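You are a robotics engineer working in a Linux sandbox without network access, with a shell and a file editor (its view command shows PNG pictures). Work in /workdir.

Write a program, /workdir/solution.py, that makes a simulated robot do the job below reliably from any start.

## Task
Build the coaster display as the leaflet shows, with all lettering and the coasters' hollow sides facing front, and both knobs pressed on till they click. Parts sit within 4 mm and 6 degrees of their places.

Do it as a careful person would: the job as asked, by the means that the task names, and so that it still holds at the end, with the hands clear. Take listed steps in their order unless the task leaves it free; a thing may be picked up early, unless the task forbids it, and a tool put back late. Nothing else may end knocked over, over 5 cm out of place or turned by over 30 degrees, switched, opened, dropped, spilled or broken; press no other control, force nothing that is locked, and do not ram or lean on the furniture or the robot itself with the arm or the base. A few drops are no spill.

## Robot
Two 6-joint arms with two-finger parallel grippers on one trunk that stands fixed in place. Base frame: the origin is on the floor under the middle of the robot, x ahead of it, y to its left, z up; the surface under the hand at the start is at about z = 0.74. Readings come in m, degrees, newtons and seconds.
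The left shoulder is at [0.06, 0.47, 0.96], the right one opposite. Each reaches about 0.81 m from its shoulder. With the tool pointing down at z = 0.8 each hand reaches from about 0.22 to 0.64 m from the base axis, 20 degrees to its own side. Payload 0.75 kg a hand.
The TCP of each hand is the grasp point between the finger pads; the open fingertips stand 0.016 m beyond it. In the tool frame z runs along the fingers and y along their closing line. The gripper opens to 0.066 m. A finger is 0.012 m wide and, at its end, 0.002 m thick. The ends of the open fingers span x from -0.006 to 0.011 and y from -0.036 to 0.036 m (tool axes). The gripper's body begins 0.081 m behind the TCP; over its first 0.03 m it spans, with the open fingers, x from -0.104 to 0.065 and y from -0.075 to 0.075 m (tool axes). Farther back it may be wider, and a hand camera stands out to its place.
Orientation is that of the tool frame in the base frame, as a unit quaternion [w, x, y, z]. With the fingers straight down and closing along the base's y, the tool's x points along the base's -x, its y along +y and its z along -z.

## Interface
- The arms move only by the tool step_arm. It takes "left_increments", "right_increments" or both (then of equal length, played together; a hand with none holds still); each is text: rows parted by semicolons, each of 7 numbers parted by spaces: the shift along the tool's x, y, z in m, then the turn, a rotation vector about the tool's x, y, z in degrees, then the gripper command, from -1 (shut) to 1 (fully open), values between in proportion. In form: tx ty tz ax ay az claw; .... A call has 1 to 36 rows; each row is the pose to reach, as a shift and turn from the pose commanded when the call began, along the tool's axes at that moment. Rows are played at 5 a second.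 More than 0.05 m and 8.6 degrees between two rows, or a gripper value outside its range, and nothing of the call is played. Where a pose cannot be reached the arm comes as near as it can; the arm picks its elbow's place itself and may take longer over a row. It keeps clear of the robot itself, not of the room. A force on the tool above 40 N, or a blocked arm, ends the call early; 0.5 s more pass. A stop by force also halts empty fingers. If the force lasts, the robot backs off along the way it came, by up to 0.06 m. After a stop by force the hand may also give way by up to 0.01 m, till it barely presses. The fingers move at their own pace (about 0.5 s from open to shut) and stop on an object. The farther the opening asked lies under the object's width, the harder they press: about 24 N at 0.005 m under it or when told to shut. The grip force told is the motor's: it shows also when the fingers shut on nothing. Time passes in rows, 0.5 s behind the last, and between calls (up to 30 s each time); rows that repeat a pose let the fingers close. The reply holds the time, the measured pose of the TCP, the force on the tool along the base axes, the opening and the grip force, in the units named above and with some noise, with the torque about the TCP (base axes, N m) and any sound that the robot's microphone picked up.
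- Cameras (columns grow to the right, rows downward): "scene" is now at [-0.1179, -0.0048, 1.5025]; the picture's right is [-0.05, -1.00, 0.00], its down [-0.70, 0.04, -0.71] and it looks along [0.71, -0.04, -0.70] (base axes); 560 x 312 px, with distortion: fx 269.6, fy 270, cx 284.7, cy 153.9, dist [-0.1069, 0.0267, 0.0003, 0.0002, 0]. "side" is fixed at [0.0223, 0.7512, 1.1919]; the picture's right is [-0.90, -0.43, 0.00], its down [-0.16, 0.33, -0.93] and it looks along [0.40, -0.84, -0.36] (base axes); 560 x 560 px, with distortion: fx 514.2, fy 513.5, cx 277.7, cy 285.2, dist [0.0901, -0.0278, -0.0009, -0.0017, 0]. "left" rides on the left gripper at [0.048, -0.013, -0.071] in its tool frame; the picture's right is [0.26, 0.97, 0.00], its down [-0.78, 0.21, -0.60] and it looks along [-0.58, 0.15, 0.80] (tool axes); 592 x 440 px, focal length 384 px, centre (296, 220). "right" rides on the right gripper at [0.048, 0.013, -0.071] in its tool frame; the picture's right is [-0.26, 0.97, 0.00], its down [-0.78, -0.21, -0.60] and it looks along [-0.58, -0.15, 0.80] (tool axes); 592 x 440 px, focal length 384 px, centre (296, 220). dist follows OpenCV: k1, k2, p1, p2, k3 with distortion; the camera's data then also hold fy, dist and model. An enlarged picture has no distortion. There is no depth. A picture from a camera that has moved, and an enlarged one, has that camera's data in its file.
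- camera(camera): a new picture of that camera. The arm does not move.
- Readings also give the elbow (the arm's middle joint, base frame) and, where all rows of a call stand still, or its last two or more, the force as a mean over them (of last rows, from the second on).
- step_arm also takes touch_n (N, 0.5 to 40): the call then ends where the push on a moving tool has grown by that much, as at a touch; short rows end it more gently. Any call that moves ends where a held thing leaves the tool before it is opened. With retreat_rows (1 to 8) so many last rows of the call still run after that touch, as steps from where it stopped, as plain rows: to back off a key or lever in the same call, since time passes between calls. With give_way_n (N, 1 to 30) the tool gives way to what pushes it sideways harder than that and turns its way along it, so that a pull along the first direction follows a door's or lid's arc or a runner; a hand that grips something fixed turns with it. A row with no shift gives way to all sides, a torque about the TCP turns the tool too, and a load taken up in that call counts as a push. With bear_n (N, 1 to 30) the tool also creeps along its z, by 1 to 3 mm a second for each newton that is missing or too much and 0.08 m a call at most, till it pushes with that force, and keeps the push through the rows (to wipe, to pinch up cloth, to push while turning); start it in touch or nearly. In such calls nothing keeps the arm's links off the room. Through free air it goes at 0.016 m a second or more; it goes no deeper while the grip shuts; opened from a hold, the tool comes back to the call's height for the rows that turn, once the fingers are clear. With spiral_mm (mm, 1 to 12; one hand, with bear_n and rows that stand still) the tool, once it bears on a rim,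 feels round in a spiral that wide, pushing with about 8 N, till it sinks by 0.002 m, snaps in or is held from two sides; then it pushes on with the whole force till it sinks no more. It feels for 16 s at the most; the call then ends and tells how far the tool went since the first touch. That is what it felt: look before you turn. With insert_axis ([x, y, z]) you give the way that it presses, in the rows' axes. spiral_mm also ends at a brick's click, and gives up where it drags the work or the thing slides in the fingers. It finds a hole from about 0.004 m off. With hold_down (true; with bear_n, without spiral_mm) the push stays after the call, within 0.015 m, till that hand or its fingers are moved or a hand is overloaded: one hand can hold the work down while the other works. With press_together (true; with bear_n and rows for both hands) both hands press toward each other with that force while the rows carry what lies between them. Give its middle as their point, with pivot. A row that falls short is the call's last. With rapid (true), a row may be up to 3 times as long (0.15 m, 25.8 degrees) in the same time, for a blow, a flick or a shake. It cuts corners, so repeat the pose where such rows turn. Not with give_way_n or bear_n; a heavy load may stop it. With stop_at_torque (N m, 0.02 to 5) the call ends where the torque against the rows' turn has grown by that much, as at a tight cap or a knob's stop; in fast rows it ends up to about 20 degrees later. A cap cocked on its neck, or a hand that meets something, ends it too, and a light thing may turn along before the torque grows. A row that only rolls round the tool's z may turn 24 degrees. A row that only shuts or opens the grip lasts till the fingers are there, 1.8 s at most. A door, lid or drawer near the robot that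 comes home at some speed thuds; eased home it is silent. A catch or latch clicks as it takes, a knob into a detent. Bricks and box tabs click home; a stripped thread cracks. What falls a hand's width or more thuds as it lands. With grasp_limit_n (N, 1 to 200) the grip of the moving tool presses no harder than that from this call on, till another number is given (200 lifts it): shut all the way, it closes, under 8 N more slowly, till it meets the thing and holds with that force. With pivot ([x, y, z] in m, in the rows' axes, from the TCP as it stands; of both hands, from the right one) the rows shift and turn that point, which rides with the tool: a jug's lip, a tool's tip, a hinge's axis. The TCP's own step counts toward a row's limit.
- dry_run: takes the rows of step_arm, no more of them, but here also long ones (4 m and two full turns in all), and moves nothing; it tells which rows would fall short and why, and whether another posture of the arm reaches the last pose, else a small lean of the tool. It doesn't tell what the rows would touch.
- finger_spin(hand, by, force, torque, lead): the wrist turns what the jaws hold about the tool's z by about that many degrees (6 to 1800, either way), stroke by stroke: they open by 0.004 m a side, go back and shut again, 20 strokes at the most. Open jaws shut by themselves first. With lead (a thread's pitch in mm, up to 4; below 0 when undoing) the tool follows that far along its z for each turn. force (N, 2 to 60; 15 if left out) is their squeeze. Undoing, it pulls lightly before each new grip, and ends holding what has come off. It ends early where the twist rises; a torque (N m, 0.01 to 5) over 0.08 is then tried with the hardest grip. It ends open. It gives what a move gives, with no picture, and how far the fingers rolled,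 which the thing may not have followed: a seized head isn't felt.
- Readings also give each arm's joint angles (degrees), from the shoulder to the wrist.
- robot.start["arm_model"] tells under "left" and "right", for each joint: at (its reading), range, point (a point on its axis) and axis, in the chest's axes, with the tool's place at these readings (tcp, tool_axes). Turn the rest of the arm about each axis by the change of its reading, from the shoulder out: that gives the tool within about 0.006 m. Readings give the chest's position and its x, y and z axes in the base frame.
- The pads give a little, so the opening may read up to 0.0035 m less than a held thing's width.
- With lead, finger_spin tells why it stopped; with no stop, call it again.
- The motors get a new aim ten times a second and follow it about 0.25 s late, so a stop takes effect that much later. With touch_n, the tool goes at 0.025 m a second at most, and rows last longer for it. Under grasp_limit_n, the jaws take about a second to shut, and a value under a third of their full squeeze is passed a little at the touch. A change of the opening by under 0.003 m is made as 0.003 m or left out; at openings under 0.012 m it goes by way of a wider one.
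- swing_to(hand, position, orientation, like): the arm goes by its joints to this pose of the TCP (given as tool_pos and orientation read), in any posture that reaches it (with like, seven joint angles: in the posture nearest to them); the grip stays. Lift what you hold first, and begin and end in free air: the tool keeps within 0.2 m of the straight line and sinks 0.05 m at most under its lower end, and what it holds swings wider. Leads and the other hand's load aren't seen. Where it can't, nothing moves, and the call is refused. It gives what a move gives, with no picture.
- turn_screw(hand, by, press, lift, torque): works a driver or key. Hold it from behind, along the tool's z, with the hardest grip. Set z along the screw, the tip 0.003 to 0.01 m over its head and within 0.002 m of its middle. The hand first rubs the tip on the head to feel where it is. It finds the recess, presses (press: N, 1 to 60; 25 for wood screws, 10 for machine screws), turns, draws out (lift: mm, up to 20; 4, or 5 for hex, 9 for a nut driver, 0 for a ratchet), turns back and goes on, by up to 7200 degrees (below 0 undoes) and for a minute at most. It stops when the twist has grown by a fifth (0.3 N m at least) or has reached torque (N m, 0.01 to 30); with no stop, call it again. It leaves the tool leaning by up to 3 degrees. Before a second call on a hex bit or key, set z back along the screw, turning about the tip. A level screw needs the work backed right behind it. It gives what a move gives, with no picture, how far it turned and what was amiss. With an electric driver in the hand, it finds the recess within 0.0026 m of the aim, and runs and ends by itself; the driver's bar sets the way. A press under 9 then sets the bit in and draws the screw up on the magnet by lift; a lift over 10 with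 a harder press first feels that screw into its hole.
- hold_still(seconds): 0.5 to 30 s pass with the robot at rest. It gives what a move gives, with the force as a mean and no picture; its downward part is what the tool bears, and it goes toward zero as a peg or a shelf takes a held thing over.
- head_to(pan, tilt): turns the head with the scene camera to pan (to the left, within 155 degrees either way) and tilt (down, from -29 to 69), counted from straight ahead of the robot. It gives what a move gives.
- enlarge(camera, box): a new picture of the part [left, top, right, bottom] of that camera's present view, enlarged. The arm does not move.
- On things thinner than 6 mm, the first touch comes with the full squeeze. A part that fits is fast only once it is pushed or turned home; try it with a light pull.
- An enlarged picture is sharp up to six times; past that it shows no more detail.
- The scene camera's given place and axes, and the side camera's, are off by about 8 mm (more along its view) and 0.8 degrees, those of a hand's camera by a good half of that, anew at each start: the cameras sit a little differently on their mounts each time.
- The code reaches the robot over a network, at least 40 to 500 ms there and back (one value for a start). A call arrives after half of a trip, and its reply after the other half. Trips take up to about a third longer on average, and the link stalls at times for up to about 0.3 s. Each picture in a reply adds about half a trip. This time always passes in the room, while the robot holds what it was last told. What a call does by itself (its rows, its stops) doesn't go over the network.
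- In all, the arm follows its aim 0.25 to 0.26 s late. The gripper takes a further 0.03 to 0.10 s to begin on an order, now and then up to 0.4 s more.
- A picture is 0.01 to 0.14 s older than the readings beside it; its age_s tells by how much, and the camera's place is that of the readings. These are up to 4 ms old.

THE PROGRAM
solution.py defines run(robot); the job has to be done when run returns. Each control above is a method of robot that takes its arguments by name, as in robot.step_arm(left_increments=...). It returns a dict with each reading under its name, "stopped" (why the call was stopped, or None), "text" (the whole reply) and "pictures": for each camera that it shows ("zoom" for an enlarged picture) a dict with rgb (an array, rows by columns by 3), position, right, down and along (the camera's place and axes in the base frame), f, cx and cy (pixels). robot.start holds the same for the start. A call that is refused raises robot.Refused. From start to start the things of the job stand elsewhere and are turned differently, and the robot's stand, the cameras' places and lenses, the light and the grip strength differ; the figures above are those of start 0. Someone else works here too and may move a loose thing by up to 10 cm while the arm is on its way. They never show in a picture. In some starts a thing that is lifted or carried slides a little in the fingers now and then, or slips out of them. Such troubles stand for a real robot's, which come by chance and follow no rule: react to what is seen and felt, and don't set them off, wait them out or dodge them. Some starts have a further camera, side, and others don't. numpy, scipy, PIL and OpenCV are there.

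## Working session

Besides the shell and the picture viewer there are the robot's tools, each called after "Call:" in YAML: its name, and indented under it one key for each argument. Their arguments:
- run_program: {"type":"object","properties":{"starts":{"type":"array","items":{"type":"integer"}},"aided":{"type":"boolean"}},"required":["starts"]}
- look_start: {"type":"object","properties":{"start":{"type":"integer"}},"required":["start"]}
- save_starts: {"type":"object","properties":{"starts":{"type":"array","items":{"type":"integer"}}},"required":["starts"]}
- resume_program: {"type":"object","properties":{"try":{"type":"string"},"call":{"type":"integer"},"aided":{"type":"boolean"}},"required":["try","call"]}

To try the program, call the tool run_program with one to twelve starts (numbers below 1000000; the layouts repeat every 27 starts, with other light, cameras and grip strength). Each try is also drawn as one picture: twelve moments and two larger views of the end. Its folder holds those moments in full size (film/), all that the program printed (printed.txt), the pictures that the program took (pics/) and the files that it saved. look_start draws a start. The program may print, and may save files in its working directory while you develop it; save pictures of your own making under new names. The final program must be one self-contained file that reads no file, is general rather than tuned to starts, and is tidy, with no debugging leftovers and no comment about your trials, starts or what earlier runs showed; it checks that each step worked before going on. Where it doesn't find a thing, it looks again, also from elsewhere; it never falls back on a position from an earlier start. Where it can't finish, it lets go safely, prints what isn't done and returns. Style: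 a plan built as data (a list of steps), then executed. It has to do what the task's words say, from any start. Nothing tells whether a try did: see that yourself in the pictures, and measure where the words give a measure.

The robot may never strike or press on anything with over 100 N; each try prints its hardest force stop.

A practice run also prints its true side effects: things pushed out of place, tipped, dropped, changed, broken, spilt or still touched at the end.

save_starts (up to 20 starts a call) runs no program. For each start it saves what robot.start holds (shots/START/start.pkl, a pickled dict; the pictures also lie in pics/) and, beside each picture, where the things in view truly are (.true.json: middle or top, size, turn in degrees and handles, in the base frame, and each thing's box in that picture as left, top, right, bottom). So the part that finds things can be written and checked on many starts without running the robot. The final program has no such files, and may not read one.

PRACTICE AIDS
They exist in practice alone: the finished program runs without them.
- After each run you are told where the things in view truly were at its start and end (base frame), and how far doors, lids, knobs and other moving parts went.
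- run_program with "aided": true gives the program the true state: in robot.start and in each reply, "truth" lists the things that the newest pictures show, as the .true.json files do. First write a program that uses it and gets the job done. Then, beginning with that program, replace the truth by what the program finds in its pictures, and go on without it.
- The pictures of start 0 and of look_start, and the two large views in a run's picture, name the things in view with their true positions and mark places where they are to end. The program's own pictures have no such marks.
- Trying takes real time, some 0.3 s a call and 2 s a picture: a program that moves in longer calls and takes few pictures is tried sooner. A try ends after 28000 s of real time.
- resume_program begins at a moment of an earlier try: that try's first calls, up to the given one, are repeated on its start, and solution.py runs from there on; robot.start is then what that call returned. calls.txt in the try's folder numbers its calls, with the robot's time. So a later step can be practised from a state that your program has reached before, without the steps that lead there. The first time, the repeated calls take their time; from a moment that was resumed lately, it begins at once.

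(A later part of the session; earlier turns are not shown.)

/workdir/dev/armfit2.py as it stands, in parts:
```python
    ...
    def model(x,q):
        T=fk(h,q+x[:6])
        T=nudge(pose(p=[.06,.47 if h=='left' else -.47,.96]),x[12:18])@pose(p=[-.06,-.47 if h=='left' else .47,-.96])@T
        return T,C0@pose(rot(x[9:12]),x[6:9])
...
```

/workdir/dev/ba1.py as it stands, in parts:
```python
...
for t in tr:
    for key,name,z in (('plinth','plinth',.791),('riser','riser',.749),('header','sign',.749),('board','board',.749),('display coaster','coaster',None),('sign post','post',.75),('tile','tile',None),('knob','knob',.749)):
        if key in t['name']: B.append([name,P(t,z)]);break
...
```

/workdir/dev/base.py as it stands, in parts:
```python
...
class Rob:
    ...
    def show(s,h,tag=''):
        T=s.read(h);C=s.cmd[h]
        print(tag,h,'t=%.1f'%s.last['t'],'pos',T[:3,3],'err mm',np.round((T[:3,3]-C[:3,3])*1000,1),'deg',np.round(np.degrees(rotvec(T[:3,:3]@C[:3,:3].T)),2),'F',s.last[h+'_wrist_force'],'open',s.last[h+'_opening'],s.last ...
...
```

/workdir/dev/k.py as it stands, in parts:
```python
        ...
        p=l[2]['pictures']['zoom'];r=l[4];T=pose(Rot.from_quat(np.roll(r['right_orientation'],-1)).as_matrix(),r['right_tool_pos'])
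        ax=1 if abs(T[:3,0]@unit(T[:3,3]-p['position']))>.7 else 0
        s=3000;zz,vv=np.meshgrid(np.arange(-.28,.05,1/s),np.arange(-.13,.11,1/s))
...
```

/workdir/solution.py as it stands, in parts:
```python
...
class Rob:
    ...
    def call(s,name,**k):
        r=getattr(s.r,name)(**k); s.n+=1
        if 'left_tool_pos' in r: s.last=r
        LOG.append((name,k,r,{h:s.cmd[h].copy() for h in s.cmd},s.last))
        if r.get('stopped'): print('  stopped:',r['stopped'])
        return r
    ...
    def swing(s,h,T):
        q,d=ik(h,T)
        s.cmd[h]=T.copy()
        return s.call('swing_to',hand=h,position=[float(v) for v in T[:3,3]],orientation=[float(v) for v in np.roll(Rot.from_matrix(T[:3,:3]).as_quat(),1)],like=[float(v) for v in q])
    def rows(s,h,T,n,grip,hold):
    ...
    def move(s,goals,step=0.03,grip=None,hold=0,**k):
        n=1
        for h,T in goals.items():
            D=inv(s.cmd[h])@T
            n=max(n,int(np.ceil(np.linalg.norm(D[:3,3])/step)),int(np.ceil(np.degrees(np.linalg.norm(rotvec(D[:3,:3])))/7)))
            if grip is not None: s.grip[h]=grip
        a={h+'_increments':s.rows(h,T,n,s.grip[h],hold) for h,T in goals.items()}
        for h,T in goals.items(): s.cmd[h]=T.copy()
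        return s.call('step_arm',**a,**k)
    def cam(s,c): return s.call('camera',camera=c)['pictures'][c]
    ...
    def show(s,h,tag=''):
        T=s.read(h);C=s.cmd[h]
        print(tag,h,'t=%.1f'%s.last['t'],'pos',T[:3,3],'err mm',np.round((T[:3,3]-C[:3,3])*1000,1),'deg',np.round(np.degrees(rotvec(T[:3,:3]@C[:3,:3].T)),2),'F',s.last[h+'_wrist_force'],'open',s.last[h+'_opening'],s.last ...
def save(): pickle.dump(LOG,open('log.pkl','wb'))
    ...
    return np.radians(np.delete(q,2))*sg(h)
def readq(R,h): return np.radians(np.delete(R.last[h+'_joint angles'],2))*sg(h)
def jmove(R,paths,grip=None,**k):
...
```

```bash
cd /workdir; cat > src/10_geometry.py <<'EOF'
"""Builds the coaster display with two soft arms, a head camera and two hand cameras.

The program keeps a model of the bench: each thing is a few convex solids with a
pose.  Poses are found, and kept up to date, by fitting the solids' outlines to
the pictures.  The same fit calibrates the head camera and the arms.  Grasps and
paths are chosen in the model.  PLAN, at the end of the file, lists the steps.
"""
import itertools
from dataclasses import dataclass

import cv2
import numpy as np
from scipy.ndimage import gaussian_filter1d
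from scipy.optimize import least_squares
from scipy.spatial import ConvexHull
from scipy.spatial.transform import Rotation

MM = 0.001
DEG = np.pi / 180
X, Y, Z = np.eye(3)
inv = np.linalg.inv


class Failed(Exception):
    """A step, or one try at it, did not work."""


# ---------------------------------------------------------------------------
# Poses and solids
# ---------------------------------------------------------------------------

def norm(v, **options):
    return np.linalg.norm(v, axis=-1, **options)


def unit(v):
    return v / (norm(v, keepdims=True) + 1e-12)


def pose(shift=(0, 0, 0), turn=(0, 0, 0)):
    """4x4 poses from shifts and rotation vectors, which may be arrays of them."""
    shift, turn = np.broadcast_arrays(np.array(shift, float), np.array(turn, float))
    T = np.zeros(shift.shape[:-1] + (4, 4))
    matrices = Rotation.from_rotvec(turn.reshape(-1, 3).copy()).as_matrix()
    T[..., :3, :3] = matrices.reshape(shift.shape + (3,))
    T[..., :3, 3] = shift
    T[..., 3, 3] = 1
    return T


def at(x=0.0, y=0.0, z=0.0, yaw=0.0):
    """An upright pose, from millimetres and degrees."""
    return pose(np.array([x, y, z]) * MM, Z * yaw * DEG)


def twist(T):
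    """The shift and the rotation vector of poses, as six numbers each."""
    turn = Rotation.from_matrix(T[..., :3, :3].reshape(-1, 3, 3)).as_rotvec()
    return np.concatenate([T[..., :3, 3], turn.reshape(T.shape[:-2] + (3,))], -1)


def untwist(t):
    return pose(t[..., :3], t[..., 3:])


def carry(T, points):
    """Points moved by a pose, or by each of several poses."""
    return points @ np.swapaxes(T[..., :3, :3], -1, -2) + T[..., None, :3, 3]


def shifted(T, by):
    return pose(by) @ T


def between(A, B, shares):
    """Poses on the straight way from A to B."""
    return A @ untwist(np.multiply.outer(shares, twist(inv(A) @ B)))


def heading(T):
    return np.arctan2(T[1, 0] - T[0, 1], T[0, 0] + T[1, 1])


def grid(*axes):
    return np.array(list(itertools.product(*axes)), float)


def span(limit, step):
    """Values from -limit to limit, zero among them."""
    count = int(limit / step + 1e-6)
    return np.arange(-count, count + 1) * step


def block(xs, ys, zs, bevel=0.0):
    """Corners of a box with bevelled edges; all solids are given in millimetres."""
    corners = grid(xs, ys, zs)
    inward = np.sign(corners.mean(0) - corners) * bevel
    return np.unique(np.vstack([corners + inward * (1 - axis) for axis in (X, Y, Z)]), axis=0)


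def ring(radius, z, x=0.0, y=0.0, sides=20):
    angle = np.arange(sides) * 2 * np.pi / sides
    radius = radius * 3 / (2 + np.cos(np.pi / sides))
    return np.column_stack([x + radius * np.cos(angle), y + radius * np.sin(angle), 0 * angle + z])


def lathe(profile, **options):
    return np.vstack([ring(radius, z, **options) for radius, z in profile])


def patch(x, y, depth, width, z):
    corners = np.array([[-1, -1, 0], [1, -1, 0], [1, 1, 0], [-1, 1, 0]])
    return corners * [depth / 2, width / 2, 0] + [x, y, z]


class Shape:
    """Convex solids and flat marks on them, each with the name of its paint."""

    def __init__(self, solids, marks=()):
        self.hulls, self.points = [], np.vstack([points for _, points in solids]) * MM
        edges = []
        for paint, points in solids:
            points = points * MM
            hull = ConvexHull(points)
            middle = (points.min(0) + points.max(0)) / 2
            planes = np.unique(hull.equations.round(6), axis=0)
            self.hulls.append((planes, middle, norm(points - middle).max()))
            normals = hull.equations[:, :3]
            for face, corners in enumerate(hull.simplices):
                for corner, other in enumerate(hull.neighbors[face]):
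                    if paint and other > face and normals[face] @ normals[other] < 0.99999:
                        a, b = points[np.delete(corners, corner)]
                        edges.append((a, b, normals[face], normals[other],
                                      unit(normals[face] + normals[other]), paint, False))
        for paint, points in marks:
            normal = unit(np.cross(points[1] - points[0], points[2] - points[1]))
            for a, b in zip(points * MM, np.roll(points, -1, 0) * MM):
                edges.append((a, b, normal, normal, unit(np.cross(b - a, normal)), paint, True))
        if edges:
            self.a, self.b, self.face, self.other, self.out, self.paint, self.mark = map(
                np.array, zip(*edges))
        self.middle = (self.points.min(0) + self.points.max(0)) / 2
        self.radius = norm(self.points - self.middle).max()


@dataclass(eq=False)
class Body:
    """A thing in the model."""
    shape: Shape
    T: np.ndarray
    name: str = ""
    kind: str = ""

    @property
    def middle(self):
        return carry(self.T, self.shape.middle[None])[0]

    @property
    def points(self):
        return carry(self.T, self.shape.points)


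def hidden(eye, points, bodies):
    """Which of the points the bodies hide from the eye."""
    covered = np.zeros(len(points), bool)
    for body in bodies:
        back = inv(body.T)
        origin = carry(back, eye[None])[0]
        rays = carry(back, points) - origin
        lengths = (rays * rays).sum(1)
        for planes, middle, radius in body.shape.hulls:
            nearest = origin + np.clip(rays @ (middle - origin) / lengths, 0, 1)[:, None] * rays
            near = np.flatnonzero((norm(nearest - middle) < radius) & ~covered)
            if len(near):
                slope = rays[near] @ planes[:, :3].T + 1e-15
                cut = -(planes[:, :3] @ origin + planes[:, 3] + 0.4 * MM) / slope
                enter = np.where(slope < 0, cut, 0).max(1, initial=0)
                covered[near] = enter < np.where(slope > 0, cut, 1).min(1, initial=1)
    return covered


def clearance(points, radii, bodies, enough=0.04):
    """Least gap between the bodies and each row of balls (points: rows x balls x 3)."""
    gap = np.full(points.shape[:2], enough)
    for body in bodies:
        rows, balls = np.nonzero(norm(points - body.middle) < body.shape.radius + radii + enough)
        if len(rows):
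            local = carry(inv(body.T), points[rows, balls])
            for planes, _, _ in body.shape.hulls:
                distance = (local @ planes[:, :3].T + planes[:, 3]).max(1) - radii[balls]
                gap[rows, balls] = np.minimum(gap[rows, balls], distance)
    return gap.min(1)
EOF
cat > src/20_kit.py <<'EOF'


# ---------------------------------------------------------------------------
# The kit.  Each part's x axis points away from its front, its z axis up.
# ---------------------------------------------------------------------------

TABLE_TOP = 0.740
BOARD_THICKNESS = 9
COLOURS = ("purple", "blue", "green", "yellow", "orange", "red")
SIDES = {"left": 1, "right": -1}


def coaster_shape(colour):
    disc = lathe([(49, -5), (50, -3.8), (50, 3.8), (49, 5)], sides=40)
    return Shape([(colour, disc[:, [2, 0, 1]])])


def tile_shape(colour):
    return Shape([(colour, block((-3, 3), (-25, 25), (0, 42), 0.8))])


BOARD = Shape(
    [(None, block((-170, 170), (-400, 400), (-BOARD_THICKNESS, 0))),
     ("wood", block((-150, 150), (-375.5, -255), (0, 17), 0.8)),
     ("wood", block((95, 135), (245, 365), (0, 17), 0.8)),
     ("wood", block((-145, -45), (269.5, 340.5), (0, 17), 0.8))],
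    [("grey", patch(0, 0, 339, 799, 0))])
PLINTH = Shape(
    [("stone", block((-65, 65), (-200, 200), (-32, 0), 0.8))]
    + [("brass", lathe([(4, 0), (4, 12), (2, 14)], x=38, y=y, sides=12)) for y in (53, -53)],
    [("hole", ring(10.8, 0, 38, y)) for y in (180, -180)]
    + [("hole", patch(-11, y, 15.7, 84, 0)) for y in (106, 0, -106)]
    + [("hole", patch(-47, y, 11.8, 56, 0)) for y in (53, -53)])
RISER = Shape([("wood", block((-20, 20), (-160, 160), (0, 45), 0.9))])
SIGN = Shape([("teal", block((-10, 10), (-194, 194), (0, 40), 0.8))])
POST = Shape([("wood", lathe([(7.9, 0), (7.9, 154)])),
              ("brass", lathe([(3.9, 154), (3.9, 202), (2, 204)], sides=12))])
KNOB = Shape([("pink", lathe([(6.5, 0), (10.5, 5.5), (12.5, 12), (12.3, 16.5), (10, 22),
                              (6, 25.8), (1, 27)]))])

PLINTH_HEIGHT = 42
COASTER_RACK = [at(-135 + 54 * n, -304.5 if n % 2 else -320.3, 50.2) for n in range(6)]
TILE_RACK = [at(x, 305, 4) for x in (-65, -125)]
POST_STAND = [at(115, y, 0.5) for y in (270, 340)]
EOF
cat > src/30_vision.py <<'EOF'


# ---------------------------------------------------------------------------
# Vision: outlines of the solids, fitted to pictures
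# ---------------------------------------------------------------------------

# Paint: its hue and how far that strays (degrees), its saturation, its brightness.
PAINTS = {
    "purple": (275, 22, (0.22, 1.0), (0.15, 1.2)),
    "blue": (220, 18, (0.28, 1.0), (0.15, 1.2)),
    "green": (132, 20, (0.22, 1.0), (0.25, 1.2)),
    "yellow": (48, 7, (0.40, 1.0), (0.30, 1.4)),
    "orange": (24, 7, (0.42, 1.0), (0.30, 1.4)),
    "red": (358, 9, (0.45, 1.0), (0.20, 1.3)),
    "pink": (342, 16, (0.15, 0.55), (0.35, 1.4)),
    "teal": (170, 18, (0.30, 1.0), (0.08, 0.6)),
    "wood": (33, 9, (0.25, 0.80), (0.20, 1.3)),
    "brass": (43, 10, (0.45, 1.0), (0.15, 1.5)),
    "grey": (0, 180, (0.0, 0.22), (0.30, 0.75)),
    "stone": (0, 180, (0.0, 0.55), (0.62, 1.5)),
    "white": (0, 180, (0.0, 0.16), (0.68, 1.5)),
    "black": (0, 180, (0.0, 0.45), (0.0, 0.33)),
    "hole": (0, 180, (0.0, 1.0), (0.0, 0.42)),
}


def within(value, low, high, soft):
    return np.clip(1 + np.minimum(value - low, high - value) / soft, 0, 1)


def white_of(rgb):
    """The colour of white in a picture that shows mostly table, board and walls."""
    pixels = cv2.blur(rgb.astype("f4"), (5, 5))[::3, ::3].reshape(-1, 3) + 1
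    level = pixels.mean(1)
    bright = pixels[level > np.percentile(level, 55)]
    return np.median(bright / bright.mean(1, keepdims=True), 0) * np.percentile(level, 80)


def stated_pose(picture):
    u, _, v = np.linalg.svd(np.column_stack([picture[k] for k in ("right", "down", "along")]))
    T = pose(picture["position"])
    T[:3, :3] = u @ v
    return T


class View:
    """An undistorted picture and the pose T of its camera."""

    def __init__(self, picture, T, white):
        self.T = T
        self.image = (picture["rgb"] / white).astype("f4")
        self.focal = picture["f"]
        self.centre = np.array([picture["cx"], picture["cy"]]) - 0.5
        self.size = np.array(self.image.shape[1::-1])
        self.hsv = cv2.cvtColor(cv2.GaussianBlur(self.image, (0, 0), 0.8), cv2.COLOR_RGB2HSV)
        self.likenesses = {}

    def project(self, points):
        local = (points - self.T[:3, 3]) @ self.T[:3, :3]
        depth = np.maximum(local[..., 2], 1e-3)
        return self.focal * local[..., :2] / depth[..., None] + self.centre, depth

    def shows(self, points):
        pixels, depth = self.project(points)
        return (depth > 0.02) & (pixels > 3).all(-1) & (pixels < self.size - 4).all(-1)

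    def likeness(self, paint):
        """How much each pixel looks like the paint, from 0 to 1."""
        if paint not in self.likenesses:
            hue, stray, saturation, brightness = PAINTS[paint]
            off = (self.hsv[..., 0] - hue + 180) % 360 - 180
            self.likenesses[paint] = (
                within(off, -stray, stray, stray * 0.7)
                * within(self.hsv[..., 1], *saturation, 0.1)
                * within(self.hsv[..., 2], *brightness, 0.1)).astype("f4")
        return self.likenesses[paint]


def read_at(image, pixels):
    """Values at a table of pixel places; zero outside the picture."""
    return cv2.remap(image, pixels.astype("f4"), None, cv2.INTER_LINEAR)


class Outline:
    """Points along those edges of a body that a view should show."""

    def __init__(self, view, body, scene=(), gap=5):
        self.view, self.body = view, body
        shape, eye = body.shape, view.T[:3, 3]
        sight = carry(inv(body.T), eye[None]) - (shape.a + shape.b) / 2
        facing, other = ((unit(sight) * face).sum(1) for face in (shape.face, shape.other))
        edges = np.flatnonzero(((facing > 0) != (other > 0)) | (shape.mark & (facing > 0.2)))
        along = (shape.b - shape.a)[edges]
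        length = norm(np.cross(along, unit(sight[edges]))) / np.maximum(norm(sight[edges]), 0.1)
        ends = np.cumsum(np.minimum(length * view.focal / gap, 200))
        marks = np.arange(0.5, ends[-1])
        index = np.searchsorted(ends, marks)
        starts = np.r_[0, ends[:-1]][index]
        share = (marks - starts) / (ends[index] - starts)
        points = shape.a[edges[index]] + share[:, None] * along[index]
        seen = view.shows(carry(body.T, points))
        seen[seen] = ~hidden(eye, carry(body.T, points[seen]), {body, *scene})
        self.share_seen = seen.mean() if len(seen) else 0.0
        self.points, index = points[seen], index[seen]
        self.paint = shape.paint[edges[index]]
        pixels = self.pixels(body.T)
        tangent = self.pixels(body.T, unit(along[index]) * 1e-4) - pixels
        outward = self.pixels(body.T, shape.out[edges[index]] * 1e-4) - pixels
        normal = unit(tangent[:, ::-1] * [1, -1])
        self.normals = normal * np.sign((normal * outward).sum(1, keepdims=True))

    def __len__(self):
        return len(self.points)

    def pixels(self, T, offset=0.0):
        return self.view.project(carry(T, self.points + offset))[0]

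    def likeness(self, pixels):
        """How like its own paint each point is, at a table of places (rows x points)."""
        values = np.zeros(pixels.shape[:2], "f4")
        for paint in set(self.paint):
            mine = self.paint == paint
            values[:, mine] = read_at(self.view.likeness(paint), pixels[:, mine])
        return values

    def contrast(self, poses, width):
        """For each pose of the body, the sum of paint inside less paint outside the outline."""
        sums = []
        for first in range(0, len(poses), 2000):
            pixels = self.pixels(poses[first:first + 2000])
            inside = self.likeness(pixels - width * self.normals)
            sums.append((inside * (1 - 0.8 * self.likeness(pixels + width * self.normals))).sum(1))
        return np.concatenate(sums)

    def edges(self, reach):
        """Offset (px) of the likeliest edge along each normal, and a weight for it."""
        view, normals = self.view, self.normals
        steps = span(reach + 5, 0.5)
        pixels = self.pixels(self.body.T) + steps[:, None, None] * normals
        colours = sum(read_at(view.image, pixels + side * normals[:, ::-1] * [1, -1])
                      for side in (-1.2, 0, 1.2)) / 3
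        slope = norm(gaussian_filter1d(colours, 1.6, axis=0, order=1))
        paint = self.likeness(pixels)
        inside = np.maximum(np.roll(paint, 4, 0), np.roll(paint, 7, 0))
        outside = np.minimum(np.roll(paint, -4, 0), np.roll(paint, -7, 0))
        before, after = np.roll(slope, 1, 0), np.roll(slope, -1, 0)
        weight = ((slope > before) & (slope >= after)) * np.clip(slope / 0.03 - 0.2, 0, 1)
        weight *= inside * (1 - 0.8 * outside) * (abs(steps) <= reach)[:, None]
        nearness = np.exp(-(steps / reach) ** 2)[:, None]
        best = (weight * nearness * slope ** 0.3).argmax(0), np.arange(len(self))
        curve = np.minimum(before[best] - 2 * slope[best] + after[best], -1e-9)
        fine = np.clip(0.25 * (before[best] - after[best]) / curve, -0.5, 0.5)
        return steps[best[0]] + fine, weight[best]

    def gradient(self):
        """The points in the world, and how a shift of each moves it along its normal (px/m)."""
        world = carry(self.body.T, self.points)
        local = carry(inv(self.view.T), world)
        sideways = (self.normals * local[:, :2]).sum(1) / local[:, 2]
        gradient = np.column_stack([self.normals, -sideways]) * self.view.focal / local[:, 2:]
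        return world, gradient @ self.view.T[:3, :3].T


def outlines(views, bodies, scene, gap=5):
    found = (Outline(view, body, scene, gap) for view in views for body in bodies)
    return [outline for outline in found if len(outline) >= 4]


class Free:
    """An unknown motion that some views and bodies share, with its spread (mm, degrees)."""

    def __init__(self, members, frame, shift, turn):
        self.members, self.frame = list(members), frame.copy()
        self.spread = np.r_[np.ones(3) * shift * MM, np.ones(3) * turn * DEG] + 1e-7
        self.moved = np.zeros(6)

    def move(self, step):
        motion = self.frame @ untwist(step) @ inv(self.frame)
        for member in self.members:
            member.T = motion @ member.T
        self.moved += step

    def columns(self, world, gradient):
        axes = self.frame[:3, :3]
        return np.hstack([gradient @ axes, np.cross(world - self.frame[:3, 3], gradient) @ axes])


def fit(views, bodies, scene, frees, reach=8):
    """Moves the frees till the bodies' outlines lie on the edges in the views.

    Returns the covariance of the frees' motions.
    """
    prior = np.concatenate([free.spread for free in frees]) ** -2.0
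    for turn, reach in enumerate(np.geomspace(reach, 2.5, 6)):
        if turn % 3 == 0:
            lines = outlines(views, bodies, scene)
        rows, offsets, weights = [np.zeros((0, len(prior)))], [[]], [[]]
        for line in lines:
            offset, weight = line.edges(reach)
            world, gradient = line.gradient()
            rows.append(np.hstack([
                free.columns(world, gradient)
                * ((line.body in free.members) - (line.view in free.members)) for free in frees]))
            noise = 0.5 ** 2 + (0.3 * MM * norm(gradient)) ** 2
            offsets.append(offset)
            weights.append(weight / noise * min(1, 30 / len(line)))
        J, offset, weight = np.vstack(rows), np.concatenate(offsets), np.concatenate(weights)
        pull = prior * np.concatenate([free.moved for free in frees])
        step = np.zeros(len(prior))
        for softness in (1.0, 0.5, 0.3, 0.3):
            trust = weight / (1 + ((offset - J @ step) / (softness * reach)) ** 2) ** 2
            information = J.T @ (J * trust[:, None]) + np.diag(prior)
            step = np.linalg.solve(information, J.T @ (trust * offset) - pull)
        for free, part in zip(frees, step.reshape(-1, 6)):
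            free.move(part)
    return inv(information)


def agreement(views, body, scene):
    """The share of a body's visible outline that lies on edges of its paint."""
    good = count = 0
    for line in outlines(views, [body], scene, 3):
        slack = 1.0 + 0.7 * MM * norm(line.gradient()[1])
        offset, weight = line.edges(slack.max() + 1)
        good += (np.minimum(2 * weight, 1) * (abs(offset) < slack)).sum()
        count += len(line)
    return good / max(count, 8)


def sweep(views, bodies, scene, motions, width=2.0):
    """The best of some motions (in the world) for bodies that move together, and its score."""
    lines = outlines(views, bodies, scene, 6)
    score = sum(line.contrast(motions @ line.body.T, width) for line in lines) + np.zeros(len(motions))
    return motions[score.argmax()], score.max() / max(8, sum(map(len, lines)))


def flat_motions(centre, reach, step, turn=0.0, turn_step=1.0):
    """Level shifts (mm) and turns (degrees) about a point."""
    table = grid(span(reach[0], step), span(reach[1], step), span(turn, turn_step))
    return pose(centre + table * [MM, MM, 0], table * Z * DEG) @ pose(-centre)
EOF
```

```text
(no output)
```

```bash
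cd /workdir; cat > src/40_arm.py <<'EOF'


# ---------------------------------------------------------------------------
# The arms
# ---------------------------------------------------------------------------

ELBOW_OFFSET, LINK, HAND_LENGTH = 0.0595, 0.3, 0.2
JOINT_STEPS = np.array([[0, 0, 0], [0, 0, 0], [ELBOW_OFFSET, 0, LINK],
                        [0, 0, LINK], [0, 0, 0], [0, 0, HAND_LENGTH]])
JOINT_AXES = np.array([Z, Y, Y, Z, Y, Z])
JOINT_LOW = np.array([-100, -80, 24, -165, 12, -168]) * DEG
JOINT_HIGH = np.array([120, 66, 160, 165, 120, 168]) * DEG
JOINT_STIFFNESS = np.array([67, 250, 230, 63, 160, 31])                # N m per radian
JOINT_STICKING = np.array([0.3, 0.5, 0.25, 0.13, 0.2, 0.3]) * DEG
JOINT_SAG = np.array([0, 0.75, 0.55, 0, 0, 0]) * DEG
FULL_OPENING = 0.066
HOME = np.array([0, -31, 112, 0, 99, 0]) * DEG

FINGER = np.vstack([block((-4.5, 9.5), (-1, 3), (17, 17.5)), block((-22, 23), (3, 25), (-36, -35)),
                    block((-29, 29), (4, 28), (-58, -48)), block((-20, 20), (5, 28), (-75, -74))])
FINGERS = [Shape([(None, FINGER * [1, side, 1])]) for side in (1, -1)]
PALM = Shape([(None, block((-22, 32), (-78, 78), (-101, -76))),
              (None, block((-41, 20), (-31, 31), (-215, -98))),
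              (None, block((-112, -39), (-24, 24), (-140, -94))),
              (None, block((30, 68), (-28, 28), (-98, -83)))])
FOREARM = Shape([(None, block((-36, 36), (-36, 36), (-330, 0)))])
# Balls (x, y, z, radius) that fill a finger and the rest of the hand.
FINGER_BALLS = np.array([
    (x + side * (width - radius), y, z, radius) for side in (-1, 0, 1)
    for x, width, y, z, radius in [
        (2.5, 6, 1, 15, 1), (2.5, 7.5, 2.3, 10, 1.8), (2, 9.5, 3.7, 4, 2.8), (2, 12, 5.7, -4, 4.2),
        (1, 15, 8, -14, 6), (1, 19, 11, -26, 8), (0, 24, 14, -40, 10), (0, 28, 15, -54, 11),
        (0, 20, 16, -68, 11)]]) * MM
PALM_BALLS = np.array(
    [(x, y, -87, 14) for x in (-8, 18) for y in span(66, 16.5)]
    + [(-14, 0, -116, 34), (-88, 0, -117, 30), (-55, 0, -125, 22), (53, 8, -82, 16),
       (53, -8, -82, 16), (0, 0, -160, 34), (0, 0, -200, 34)]) * MM


def joint_frames(q):
    """Frames of the six joints seen from the shoulder; the last one is the tool's."""
    steps = pose(JOINT_STEPS, JOINT_AXES * q[..., None])
    for joint in range(1, 6):
        steps[..., joint, :, :] = steps[..., joint - 1, :, :] @ steps[..., joint, :, :]
    return steps


def forward(q):
    return joint_frames(q)[..., 5, :, :]


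def inverse(T):
    """Joint angles for tool poses seen from the shoulder; the elbow's is 0 if out of reach."""
    x, y, z = np.moveaxis(T[..., :3, 3] - HAND_LENGTH * T[..., :3, 2], -1, 0)
    upper, crook = np.hypot(ELBOW_OFFSET, LINK), np.arctan2(ELBOW_OFFSET, LINK)
    cosine = (x * x + y * y + z * z - upper ** 2 - LINK ** 2) / (2 * upper * LINK)
    bend = np.arccos(np.clip(cosine, -1, 1))
    yaw = np.arctan2(y, x)
    lift = (np.arctan2(np.hypot(x, y), z) - crook
            - np.arctan2(LINK * np.sin(bend), upper + LINK * np.cos(bend)))
    forearm = pose(turn=yaw[..., None] * Z) @ pose(turn=(lift + bend + crook)[..., None] * Y)
    W = inv(forearm) @ T
    return np.stack([yaw, lift, np.where(cosine > 1, 0, bend + crook),
                     np.arctan2(W[..., 1, 2], W[..., 0, 2]), np.arccos(np.clip(W[..., 2, 2], -1, 1)),
                     np.arctan2(W[..., 2, 1], -W[..., 2, 0])], -1)


def jacobian(q):
    frames = joint_frames(q)
    axes = np.einsum("jab,jb->ja", frames[:, :3, :3], JOINT_AXES)
    return np.hstack([np.cross(axes, frames[5, :3, 3] - frames[:, :3, 3]), axes]).T


def joint_room(q):
    """The angle by which the nearest joint is short of the end of its useful range."""
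    return np.minimum(q - JOINT_LOW, JOINT_HIGH - q).min(-1)


class Arm:
    """One arm: its readings, its calibration and what it holds."""

    def __init__(self, side, start):
        sign = SIDES[side]
        self.side = side
        self.signs = np.array([-sign, 1, 1, -sign, 1, -sign])
        self.shoulder = pose([0.06, 0.47 * sign, 0.96])
        self.held = self.in_hand = self.white = None
        self.read(start)
        self.stated_mount = (inv(self.shoulder @ forward(self.q))
                             @ stated_pose(start["pictures"][side]))
        self.sightings = []
        self.set_errors(np.zeros(18))
        self.aim = self.q.copy()
        self.stuck = np.zeros(6)
        self.gap = FULL_OPENING

    def read(self, reply):
        """Takes the readings; the tool's place refines the rounded joint angles."""
        q = np.delete(reply[self.side + "_joint angles"], 2) * DEG * self.signs
        miss = reply[self.side + "_tool_pos"] - (self.shoulder @ forward(q))[:3, 3]
        J = jacobian(q)[:3]
        self.q = q + J.T @ np.linalg.solve(J @ J.T + 0.01 * np.eye(3), miss)
        self.opening = reply[self.side + "_opening"]
        self.force = np.array(reply[self.side + "_wrist_force"])

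    def set_errors(self, errors):
        """The joints' zero errors, then the shoulder's and the camera's misplacements."""
        self.errors, self.zero = errors, errors[:6]
        self.base = self.shoulder @ untwist(errors[6:12])
        self.mount = self.stated_mount @ untwist(errors[12:])

    def tool(self, q=None):
        return self.base @ forward((self.q if q is None else q) + self.zero)

    def solve(self, T):
        return inverse(inv(self.base) @ T) - self.zero

    def calibrate(self, q, camera, covariance):
        """Adds a measured pose of the hand camera and fits the arm's errors to all of them."""
        floor = np.diag(np.repeat([0.3 * MM, 0.06 * DEG], 3) ** 2)
        self.sightings.append((q, camera, inv(np.linalg.cholesky(covariance + floor))))
        angles, cameras, scales = map(np.array, zip(*self.sightings))
        spread = np.r_[np.full(6, 2 * DEG), np.repeat([12 * MM, DEG, 5 * MM, 0.5 * DEG], 3)]

        def misses(errors):
            self.set_errors(errors * spread)
            off = twist(inv(cameras) @ self.tool(angles) @ self.mount)
            return np.r_[np.einsum("nab,nb->na", scales, off).ravel(), errors]

        best = least_squares(misses, self.errors / spread, loss="soft_l1", f_scale=2, ftol=1e-4)
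        self.set_errors(best.x * spread)

    def bodies(self):
        """The hand and forearm as bodies that hide things and stand in the way."""
        frames = self.base @ joint_frames(self.q + self.zero)
        fingers = [Body(shape, frames[5] @ pose(Y * side * self.opening / 2))
                   for shape, side in zip(FINGERS, (1, -1))]
        return fingers + [Body(PALM, frames[5]), Body(FOREARM, frames[3])]

    def balls(self, q, opening):
        """Centres and radii of balls that fill the hand and forearm, for rows of joint angles."""
        frames = self.base @ joint_frames(q + self.zero)
        finger = FINGER_BALLS + [0, opening / 2, 0, 0]
        hand = np.vstack([finger, finger * [1, -1, 1, 1], PALM_BALLS])
        forearm = np.outer(np.linspace(-0.3, -0.04, 7), Z)
        centres = np.hstack([carry(frames[:, 5], hand[:, :3]), carry(frames[:, 3], forearm)])
        return centres, np.r_[hand[:, 3], np.full(7, 38 * MM)]

    def yielding(self, force):
        """How far the aim must lead the joints for the tool to push with this force."""
        return jacobian(self.q)[:3].T @ (force @ self.base[:3, :3]) / JOINT_STIFFNESS

    def rows(self, aims):
        """The text of step_arm's rows for these joint aims, which become the last ones given."""
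        steps = twist(inv(forward(self.aim)) @ forward(aims)) / np.repeat([1, DEG], 3)
        for aim in aims:
            self.stuck = np.clip(self.stuck + (aim - self.aim) / JOINT_STICKING, -1, 1)
            self.aim = aim.copy()
        claw = np.clip(2 * self.gap / FULL_OPENING - 1, -1, 1)
        return "; ".join(" ".join(f"{value:.6f}" for value in (*step, claw)) for step in steps)


def paced(paths, pace):
    """Cuts paths of joint angles, played together, into rows no longer than pace."""
    corners = np.arange(len(paths[0]))
    fine = np.linspace(0, corners[-1], 24 * corners[-1] + 1)

    def along(path, places):
        return np.column_stack([np.interp(places, corners, joint) for joint in np.transpose(path)])

    cost = 1e-9
    for path in paths:
        q = along(path, fine)
        steps = twist(inv(forward(q[:-1])) @ forward(q[1:]))
        turn = np.maximum(norm(steps[:, 3:]), abs(np.diff(q, axis=0)).max(1))
        cost = np.maximum(cost, np.maximum(norm(steps[:, :3]) / pace, turn / (7 * DEG)))
    total = np.r_[0, np.cumsum(cost)]
    places = np.interp(np.linspace(0, total[-1], int(total[-1]) + 2)[1:], total, fine)
    return [along(path, places) for path in paths]


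class Machine:
    """The link to the robot, and the arms' elementary moves."""

    def __init__(self, robot):
        self.robot = robot
        self.arms = [Arm(side, robot.start) for side in SIDES]
        self.heard = ""

    def call(self, control, **arguments):
        try:
            reply = getattr(self.robot, control)(**arguments)
        except self.robot.Refused as refusal:
            raise Failed(f"{control} was refused: {refusal}") from refusal
        if "left_tool_pos" in reply:
            for arm in self.arms:
                arm.read(reply)
        self.heard += reply["text"].lower()
        return reply

    def swing(self, arm, q):
        """Goes to joint angles by swing_to, after which the arm's aim is known exactly."""
        T = arm.shoulder @ forward(q)
        quaternion = np.roll(Rotation.from_matrix(T[:3, :3]).as_quat(), 1)
        self.call("swing_to", hand=arm.side, position=T[:3, 3].tolist(),
                  orientation=quaternion.tolist(), like=np.insert(q * arm.signs / DEG, 2, 0).tolist())
        arm.aim = q.copy()

    def play(self, ways, pace=0.04, rest=1):
        """Leads each arm's aim through the joint angles given for it."""
        paths = paced([[arm.aim, *way] for arm, way in ways.items()], pace)
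        paths = [np.vstack([path] + [path[-1]] * rest) for path in paths]
        for first in range(0, len(paths[0]), 36):
            reply = self.call("step_arm", **{arm.side + "_increments": arm.rows(path[first:first + 36])
                                             for arm, path in zip(ways, paths)})
            if reply["stopped"]:
                for arm in ways:
                    arm.aim = arm.q - JOINT_SAG
                raise Failed(f"the move was stopped: {reply['stopped']}")

    def grip(self, arms, gap):
        """Opens or shuts the fingers to a gap; 0 grips."""
        for arm in arms:
            arm.gap = gap
        self.play({arm: [arm.aim] for arm in arms}, rest=3)

    def glide(self, arm, T, pace=0.02):
        """Moves the tool straight to T, with the aim leading by what friction and sag take."""
        start = arm.tool()
        shares = np.linspace(0, 1, 3 + int(norm(T[:3, 3] - start[:3, 3]) / 0.015))[1:]
        way = arm.solve(between(start, T, shares))
        if joint_room(way).min() < -6 * DEG or abs(np.diff([arm.q, *way], axis=0)).max() > 1:
            raise Failed(f"the {arm.side} arm cannot reach that far")
        change = way[-1] - arm.q
        moves = abs(change) > 0.04 * DEG
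        lead = arm.aim - arm.q + moves * JOINT_STICKING * (np.sign(change) - arm.stuck)
        self.play({arm: way + lead}, pace)

    def settle(self, arm, T, tolerance=0.8 * MM, tries=6):
        """Glides to T and corrects till the readings put the tool there."""
        for _ in range(tries):
            self.glide(arm, T)
            off = twist(inv(T) @ arm.tool())
            if norm(off[:3]) < tolerance and norm(off[3:]) < tolerance / 0.1:
                return
EOF
cat > src/50_bench.py <<'EOF'


# ---------------------------------------------------------------------------
# The model of the bench, and how it is kept up to date
# ---------------------------------------------------------------------------

class Bench:
    """All things on the table, and the cameras that watch them."""

    def __init__(self, machine):
        self.machine, self.arms = machine, machine.arms
        self.things = {}
        self.fixtures = []
        self.lens = self.head = self.white = None

    def __getitem__(self, name):
        return self.things[name]

    def add(self, name, kind, shape, T):
        self.things[name] = Body(shape, T, name, kind)
        return self.things[name]

    def scene(self):
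        """Everything that can hide something, with held parts where their hands are."""
        for arm in self.arms:
            if arm.held:
                arm.held.T = arm.tool() @ arm.in_hand
        return [*self.things.values(), *(body for arm in self.arms for body in arm.bodies())]

    # Pictures

    def turn_head(self, pan, tilt):
        self.machine.call("head_to", pan=pan, tilt=tilt)
        self.lens = self.machine.call("camera", camera="scene")["pictures"]["scene"]
        self.head = stated_pose(self.lens)

    def zoom(self, points, margin=0.025):
        """An enlarged picture of the head camera that takes in these points."""
        lens = self.lens
        local = carry(inv(self.head), points)
        rays = local[:, :2] / local[:, 2:]
        squared = np.minimum((rays * rays).sum(1, keepdims=True), 1.5)
        k1, k2 = lens.get("dist", (0, 0))[:2]
        pixels = lens["f"] * rays * (1 + k1 * squared + k2 * squared ** 2) + [lens["cx"], lens["cy"]]
        size = np.array(lens["rgb"].shape[1::-1])
        extent = np.ptp(pixels, axis=0) + 2 * margin * lens["f"] / local[:, 2].mean()
        half = size * np.clip((extent / size).max(), 1 / 6, 1) / 2
        middle = np.clip((pixels.min(0) + pixels.max(0)) / 2, half, size - half)
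        box = [int(round(value)) for value in (*(middle - half), *(middle + half))]
        picture = self.machine.call("enlarge", camera="scene", box=box)["pictures"]["zoom"]
        if self.white is None:
            self.white = white_of(picture["rgb"])
        return View(picture, self.head, self.white)

    def hand_view(self, arm):
        picture = self.machine.call("camera", camera=arm.side)["pictures"][arm.side]
        if arm.white is None:
            arm.white = white_of(picture["rgb"])
        return View(picture, arm.tool() @ arm.mount, arm.white)

    def overview(self):
        """Enlarged pictures that cover the board and the table beside it."""
        board = self["board"].T
        return [self.zoom(carry(board, block((x - 90, x + 90), (y - 160, y + 160), (0, 50)) * MM))
                for x in (-90, 100) for y in (-300, 0, 300)]

    # Finding things

    def search(self, views, body, centre, reach, turn, bodies=None):
        """Finds an upright body within reach (mm) and turn (degrees) of a place; gives its score."""
        others = [other for other in self.scene() if other.kind == ""]
        start, results = body.T, []
        for yaw in span(turn, 12):
            body.T = pose(np.r_[centre[:2], start[2, 3]], Z * (heading(start) + yaw * DEG))
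            motions = flat_motions(body.T[:3, 3], reach, 5, min(turn, 4.5), 3)
            motion, score = sweep(views, [body], others, motions)
            results.append((score, motion @ body.T))
        score, body.T = max(results, key=lambda result: result[0])
        motion, score = sweep(views, [body], others,
                              flat_motions(body.T[:3, 3], (8, 8), 1.5, min(turn, 3), 0.5))
        body.T = motion @ body.T
        return score

    def survey(self):
        """Finds the board and all parts, and calibrates the head camera on them."""
        top = TABLE_TOP / MM + BOARD_THICKNESS
        board = self.add("board", "board", BOARD, at(450, 0, top))
        wide = [self.zoom(block((200, 720), (-560, 560), (top, top + 60)) * MM)]
        if self.search(wide, board, board.T[:3, 3], (140, 160), 12) < 0.2:
            raise Failed("the work board is not in sight")
        fit(wide, [board], self.scene(), [Free([board], board.T, (20, 20, 0), (0, 0, 2)),
                                          Free(wide, self.head, 8, 0.8)], 6)
        self.head = wide[0].T
        views = self.overview()
        self.name_racked_parts(views)
        wide = [self.zoom(board.points, 0.05)]
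        for name, shape, height in (("riser", RISER, 0), ("sign", SIGN, 0)):
            body = self.add(name, name, shape, board.T @ at(z=height))
            self.search(wide, body, board.middle, (200, 130), 24)
        self.find_plinth(wide)
        self.find_knobs(wide)
        for reach in (10, 5):
            frees = [Free(views, self.head, 8, 0.8), Free([board], board.T, 0, 0)]
            frees += [self.play_of(body) for body in self.things.values() if body is not board]
            frees[1] = Free(self.things.values(), board.T, (10, 10, 0), (0, 0, 1))
            fit(views, self.things.values(), self.scene(), frees, reach)
            self.head = views[0].T
        return views

    def play_of(self, body):
        """How far a resting body may be from where the model has it."""
        shift, turn = {
            "coaster": ((1, 0.5, 0.3), (0, 1, 0.5)), "tile": ((1, 1, 0.3), (0.2, 2, 1)),
            "post": ((0.7, 0.7, 0.3), (1, 1, 0)), "knob": ((5, 5, 0), 0),
            "plinth": ((5, 5, 0.2), (0.02, 0.02, 2))}.get(body.kind, ((5, 5, 0), (0, 0, 2)))
        return Free([body], body.T, shift, turn)

    def name_racked_parts(self, views):
        """Tells by their paint which coaster and which tile stands in which slot."""
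        board = self["board"].T
        for kind, shape_of, paints, slots in (("coaster", coaster_shape, COLOURS, COASTER_RACK),
                                              ("tile", tile_shape, ("black", "white"), TILE_RACK)):
            parts = [self.add(f"{paint} {kind}", kind, shape_of(paint), board @ slot)
                     for paint, slot in zip(paints, slots)]
            scores = np.zeros((len(slots), len(slots)))
            for place, stand_in in enumerate(parts):
                for line in outlines(views, [stand_in], self.scene()):
                    pixels = (line.pixels(stand_in.T) - 6 * line.normals)[None]
                    scores[:, place] += [read_at(line.view.likeness(p), pixels).sum() for p in paints]
            order = max(itertools.permutations(range(len(slots))),
                        key=lambda order: scores[range(len(slots)), order].sum())
            for part, place in zip(parts, order):
                part.T = board @ slots[place]
        for number, slot in enumerate(POST_STAND, 1):
            self.add(f"post {number}", "post", POST, board @ slot)

    def find_plinth(self, views):
        board, results = self["board"], []
        plinth = self.add("plinth", "plinth", PLINTH, board.T)
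        for yaw in (0, 180):
            plinth.T = board.T @ at(z=PLINTH_HEIGHT, yaw=yaw)
            results.append((self.search(views, plinth, (board.T @ at(60))[:3, 3], (160, 90), 12),
                            plinth.T))
        plinth.T = max(results, key=lambda result: result[0])[1]

    def find_knobs(self, views):
        board = self["board"]
        for number in (1, 2):
            knob = self.add(f"knob {number}", "knob", KNOB, board.T)
            self.search(views, knob, (board.T @ at(0, 330))[:3, 3], (150, 200), 0)
            for view in views:
                centre = view.project(knob.middle)[0]
                cv2.circle(view.likeness("pink"), tuple(int(c) for c in centre), 9, 0, -1)
EOF
cat > dev/debug.py <<'EOF'


# ======================= development hooks =======================
import pickle, time, os
np.set_printoptions(precision=2, suppress=True, linewidth=170)
def overlay(view, bodies, scene, sc=2):
    im = (np.clip(view.image[..., ::-1], 0, 1.25) * 204).astype('u1')
    im = cv2.resize(im, None, fx=sc, fy=sc, interpolation=cv2.INTER_CUBIC)
    for line in outlines([view], bodies, scene, 4):
        off, w = line.edges(3)
        for u, o, k in zip(line.pixels(line.body.T), off, w):
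            col = (255, 255, 0) if k > .2 and abs(o) < 1.3 else (255, 0, 255)
            cv2.circle(im, tuple(np.round(((u + .5) * sc - .5) * 8).astype(int)), 6, col, -1, cv2.LINE_AA, 3)
    return im
def sheet(name, ims, cols=3):
    H = max(i.shape[0] for i in ims); W = max(i.shape[1] for i in ims)
    ims = [cv2.copyMakeBorder(i, 0, H - i.shape[0], 0, W - i.shape[1], 0) for i in ims]
    ims += [ims[0] * 0] * (-len(ims) % cols)
    cv2.imwrite(name, np.vstack([np.hstack(ims[i:i + cols]) for i in range(0, len(ims), cols)]), [cv2.IMWRITE_JPEG_QUALITY, 88] if name.endswith('jpg') else [])
def mmdeg(T): return twist(T) / np.repeat([MM, DEG], 3)
KEYS = {'plinth': 'plinth', 'riser': 'riser', 'sign': 'header', 'board': 'board', 'post': 'sign post', 'knob': 'knob'}
def truth_error(bench, truth, names=None):
    tb = [t for t in truth if 'board' in t['name']]
    if not tb: return 'no board'
    tb = tb[0]; B = pose([*tb['centre'][:2], .749], Z * np.radians(tb['yaw'] + 90)); out = []
    for n, b in bench.things.items():
        if names and n not in names: continue
        key = KEYS.get(b.kind) or (n.split()[0] + (' display' if b.kind == 'coaster' else ' price'))
        mine = carry(inv(bench['board'].T), b.middle[None])[0]
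        c = [carry(inv(B), np.array([t['centre']]))[0] for t in truth if key in t['name']]
        if c and n != 'board':
            e = min((mine - x for x in c), key=norm) / MM
            out.append('%s(%.0f %.0f %.0f)' % (n.replace(' ', '')[:6], *e))
    return ' '.join(out)
class Recorder:
    def __init__(s, robot): s.r = robot; s.start = robot.start; s.Refused = robot.Refused; s.log = []; s.truth = robot.start.get('truth'); s.t = 0
    def __getattr__(s, name):
        def f(**k):
            r = getattr(s.r, name)(**k); s.log.append((name, k, r))
            s.t = r.get('t', s.t)
            if r.get('truth'): s.truth = r['truth']
            return r
        return f
    def save(s): pickle.dump((s.start, s.log), open('rec.pkl', 'wb'))
EOF
cat > dev/t1.py <<'EOF'
def run(robot):
    R = Recorder(robot)
    try:
        m = Machine(R); b = Bench(m)
        for arm in m.arms: m.swing(arm, HOME)
        b.turn_head(0, 52)
        t = time.process_time(); views = b.survey()
        print('cpu', time.process_time() - t, 'white', b.white, 'board', mmdeg(b['board'].T), 'head', mmdeg(inv(stated_pose(b.lens)) @ b.head), 'plinth', mmdeg(inv(b['board'].T) @ b['plinth'].T))
        print(truth_error(b, robot.start['truth']))
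        print({n[:6]: round(float(agreement(views, x, b.scene())), 2) for n, x in b.things.items()})
        sheet('survey.jpg', [overlay(v, b.things.values(), b.scene(), 1.15) for v in views[::-1]])
    finally: R.save()
EOF
cat > dev/build.sh <<'EOF'
#!/bin/bash
cd /workdir
cat src/*.py > solution.py
for f in "$@"; do cat dev/$f.py >> solution.py; done
python -m py_compile solution.py && wc -l solution.py; rm -rf __pycache__
EOF
chmod +x dev/build.sh; dev/build.sh debug t1
```

```text
930 solution.py
```

Call:
run_program:
  starts: [26]
  aided: true

```text
start 26: the program ran to its end; ended at 7 s after 12 calls; force stops 0; side effects: none; picture: runs/008_start26/film.png
truly, at the start (base frame, m): terrazzo display plinth middle [0.574, -0.046, 0.777], turned 88.0 degrees; slotted oak riser middle [0.462, -0.131, 0.771], turned 93.0 degrees; purple display coaster middle [0.488, -0.376, 0.8], turned -89.0 degrees; blue display coaster middle [0.65, -0.356, 0.8], turned -89.0 degrees; green display coaster middle [0.38, -0.379, 0.8], turned -89.0 degrees; yellow display coaster middle [0.542, -0.359, 0.8], turned -89.0 degrees; orange display coaster middle [0.434, -0.361, 0.8], turned -89.0 degrees; red display coaster middle [0.596, -0.373, 0.8], turned -89.0 degrees; sign post middle [0.614, 0.288, 0.852], turned -89.0 degrees; sign post middle [0.615, 0.218, 0.852], turned -89.0 degrees; header sign middle [0.387, -0.058, 0.769], turned -89.0 degrees; black price tile middle [0.434, 0.248, 0.774], turned -89.0 degrees; white price tile middle [0.374, 0.247, 0.774], turned -89.0 degrees; post knob middle [0.531, 0.332, 0.762], turned 139.0 degrees; post knob middle [0.533, 0.225, 0.762], turned -35.0 degrees; coaster display work board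 middle [0.507, -0.055, 0.753], turned -89.0 degrees
truly, at the end (base frame, m): terrazzo display plinth middle [0.574, -0.046, 0.777], turned 88.0 degrees; slotted oak riser middle [0.462, -0.131, 0.771], turned 93.0 degrees; purple display coaster middle [0.488, -0.376, 0.8], turned -89.0 degrees; blue display coaster middle [0.65, -0.356, 0.8], turned -89.0 degrees; green display coaster middle [0.38, -0.379, 0.8], turned -89.0 degrees; yellow display coaster middle [0.542, -0.359, 0.8], turned -89.0 degrees; orange display coaster middle [0.434, -0.361, 0.8], turned -89.0 degrees; red display coaster middle [0.596, -0.373, 0.8], turned -89.0 degrees; sign post middle [0.614, 0.288, 0.852], turned -89.0 degrees; sign post middle [0.615, 0.218, 0.852], turned -89.0 degrees; header sign middle [0.387, -0.058, 0.769], turned -89.0 degrees; black price tile middle [0.434, 0.248, 0.774], turned -89.0 degrees; white price tile middle [0.374, 0.247, 0.774], turned -89.0 degrees; post knob middle [0.531, 0.332, 0.762], turned 139.0 degrees; post knob middle [0.533, 0.225, 0.762], turned -35.0 degrees
cpu 4.045486507 white [167.45 158.77 138.53] board [503.9  -49.25 749.     0.    -0.     1.66] head [-2.45 -1.28 -9.36 -0.27  0.52 -0.23] plinth [ 68.34   8.41  41.99  -0.    -0.   176.75]
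purple(-2 1 -0) blueco(-2 -1 -1) greenc(-2 2 0) yellow(-2 0 -0) orange(-2 1 -0) redcoa(-1 -0 -1) blackt(-1 -1 0) whitet(3 1 1) post1(3 -1 -0) post2(2 -1 -0) riser(0 1 1) sign(1 1 0) plinth(1 1 5) knob1(3 0 1) knob2(2 -0 1)
{'board': 0.79, 'purple': 0.99, 'blue c': 0.98, 'green ': 0.94, 'yellow': 0.97, 'orange': 0.84, 'red co': 0.72, 'black ': 0.94, 'white ': 0.98, 'post 1': 0.87, 'post 2': 0.89, 'riser': 0.97, 'sign': 0.99, 'plinth': 0.78, 'knob 1': 0.9, 'knob 2': 0.98}
```

View /workdir/runs/008_start26/survey.jpg

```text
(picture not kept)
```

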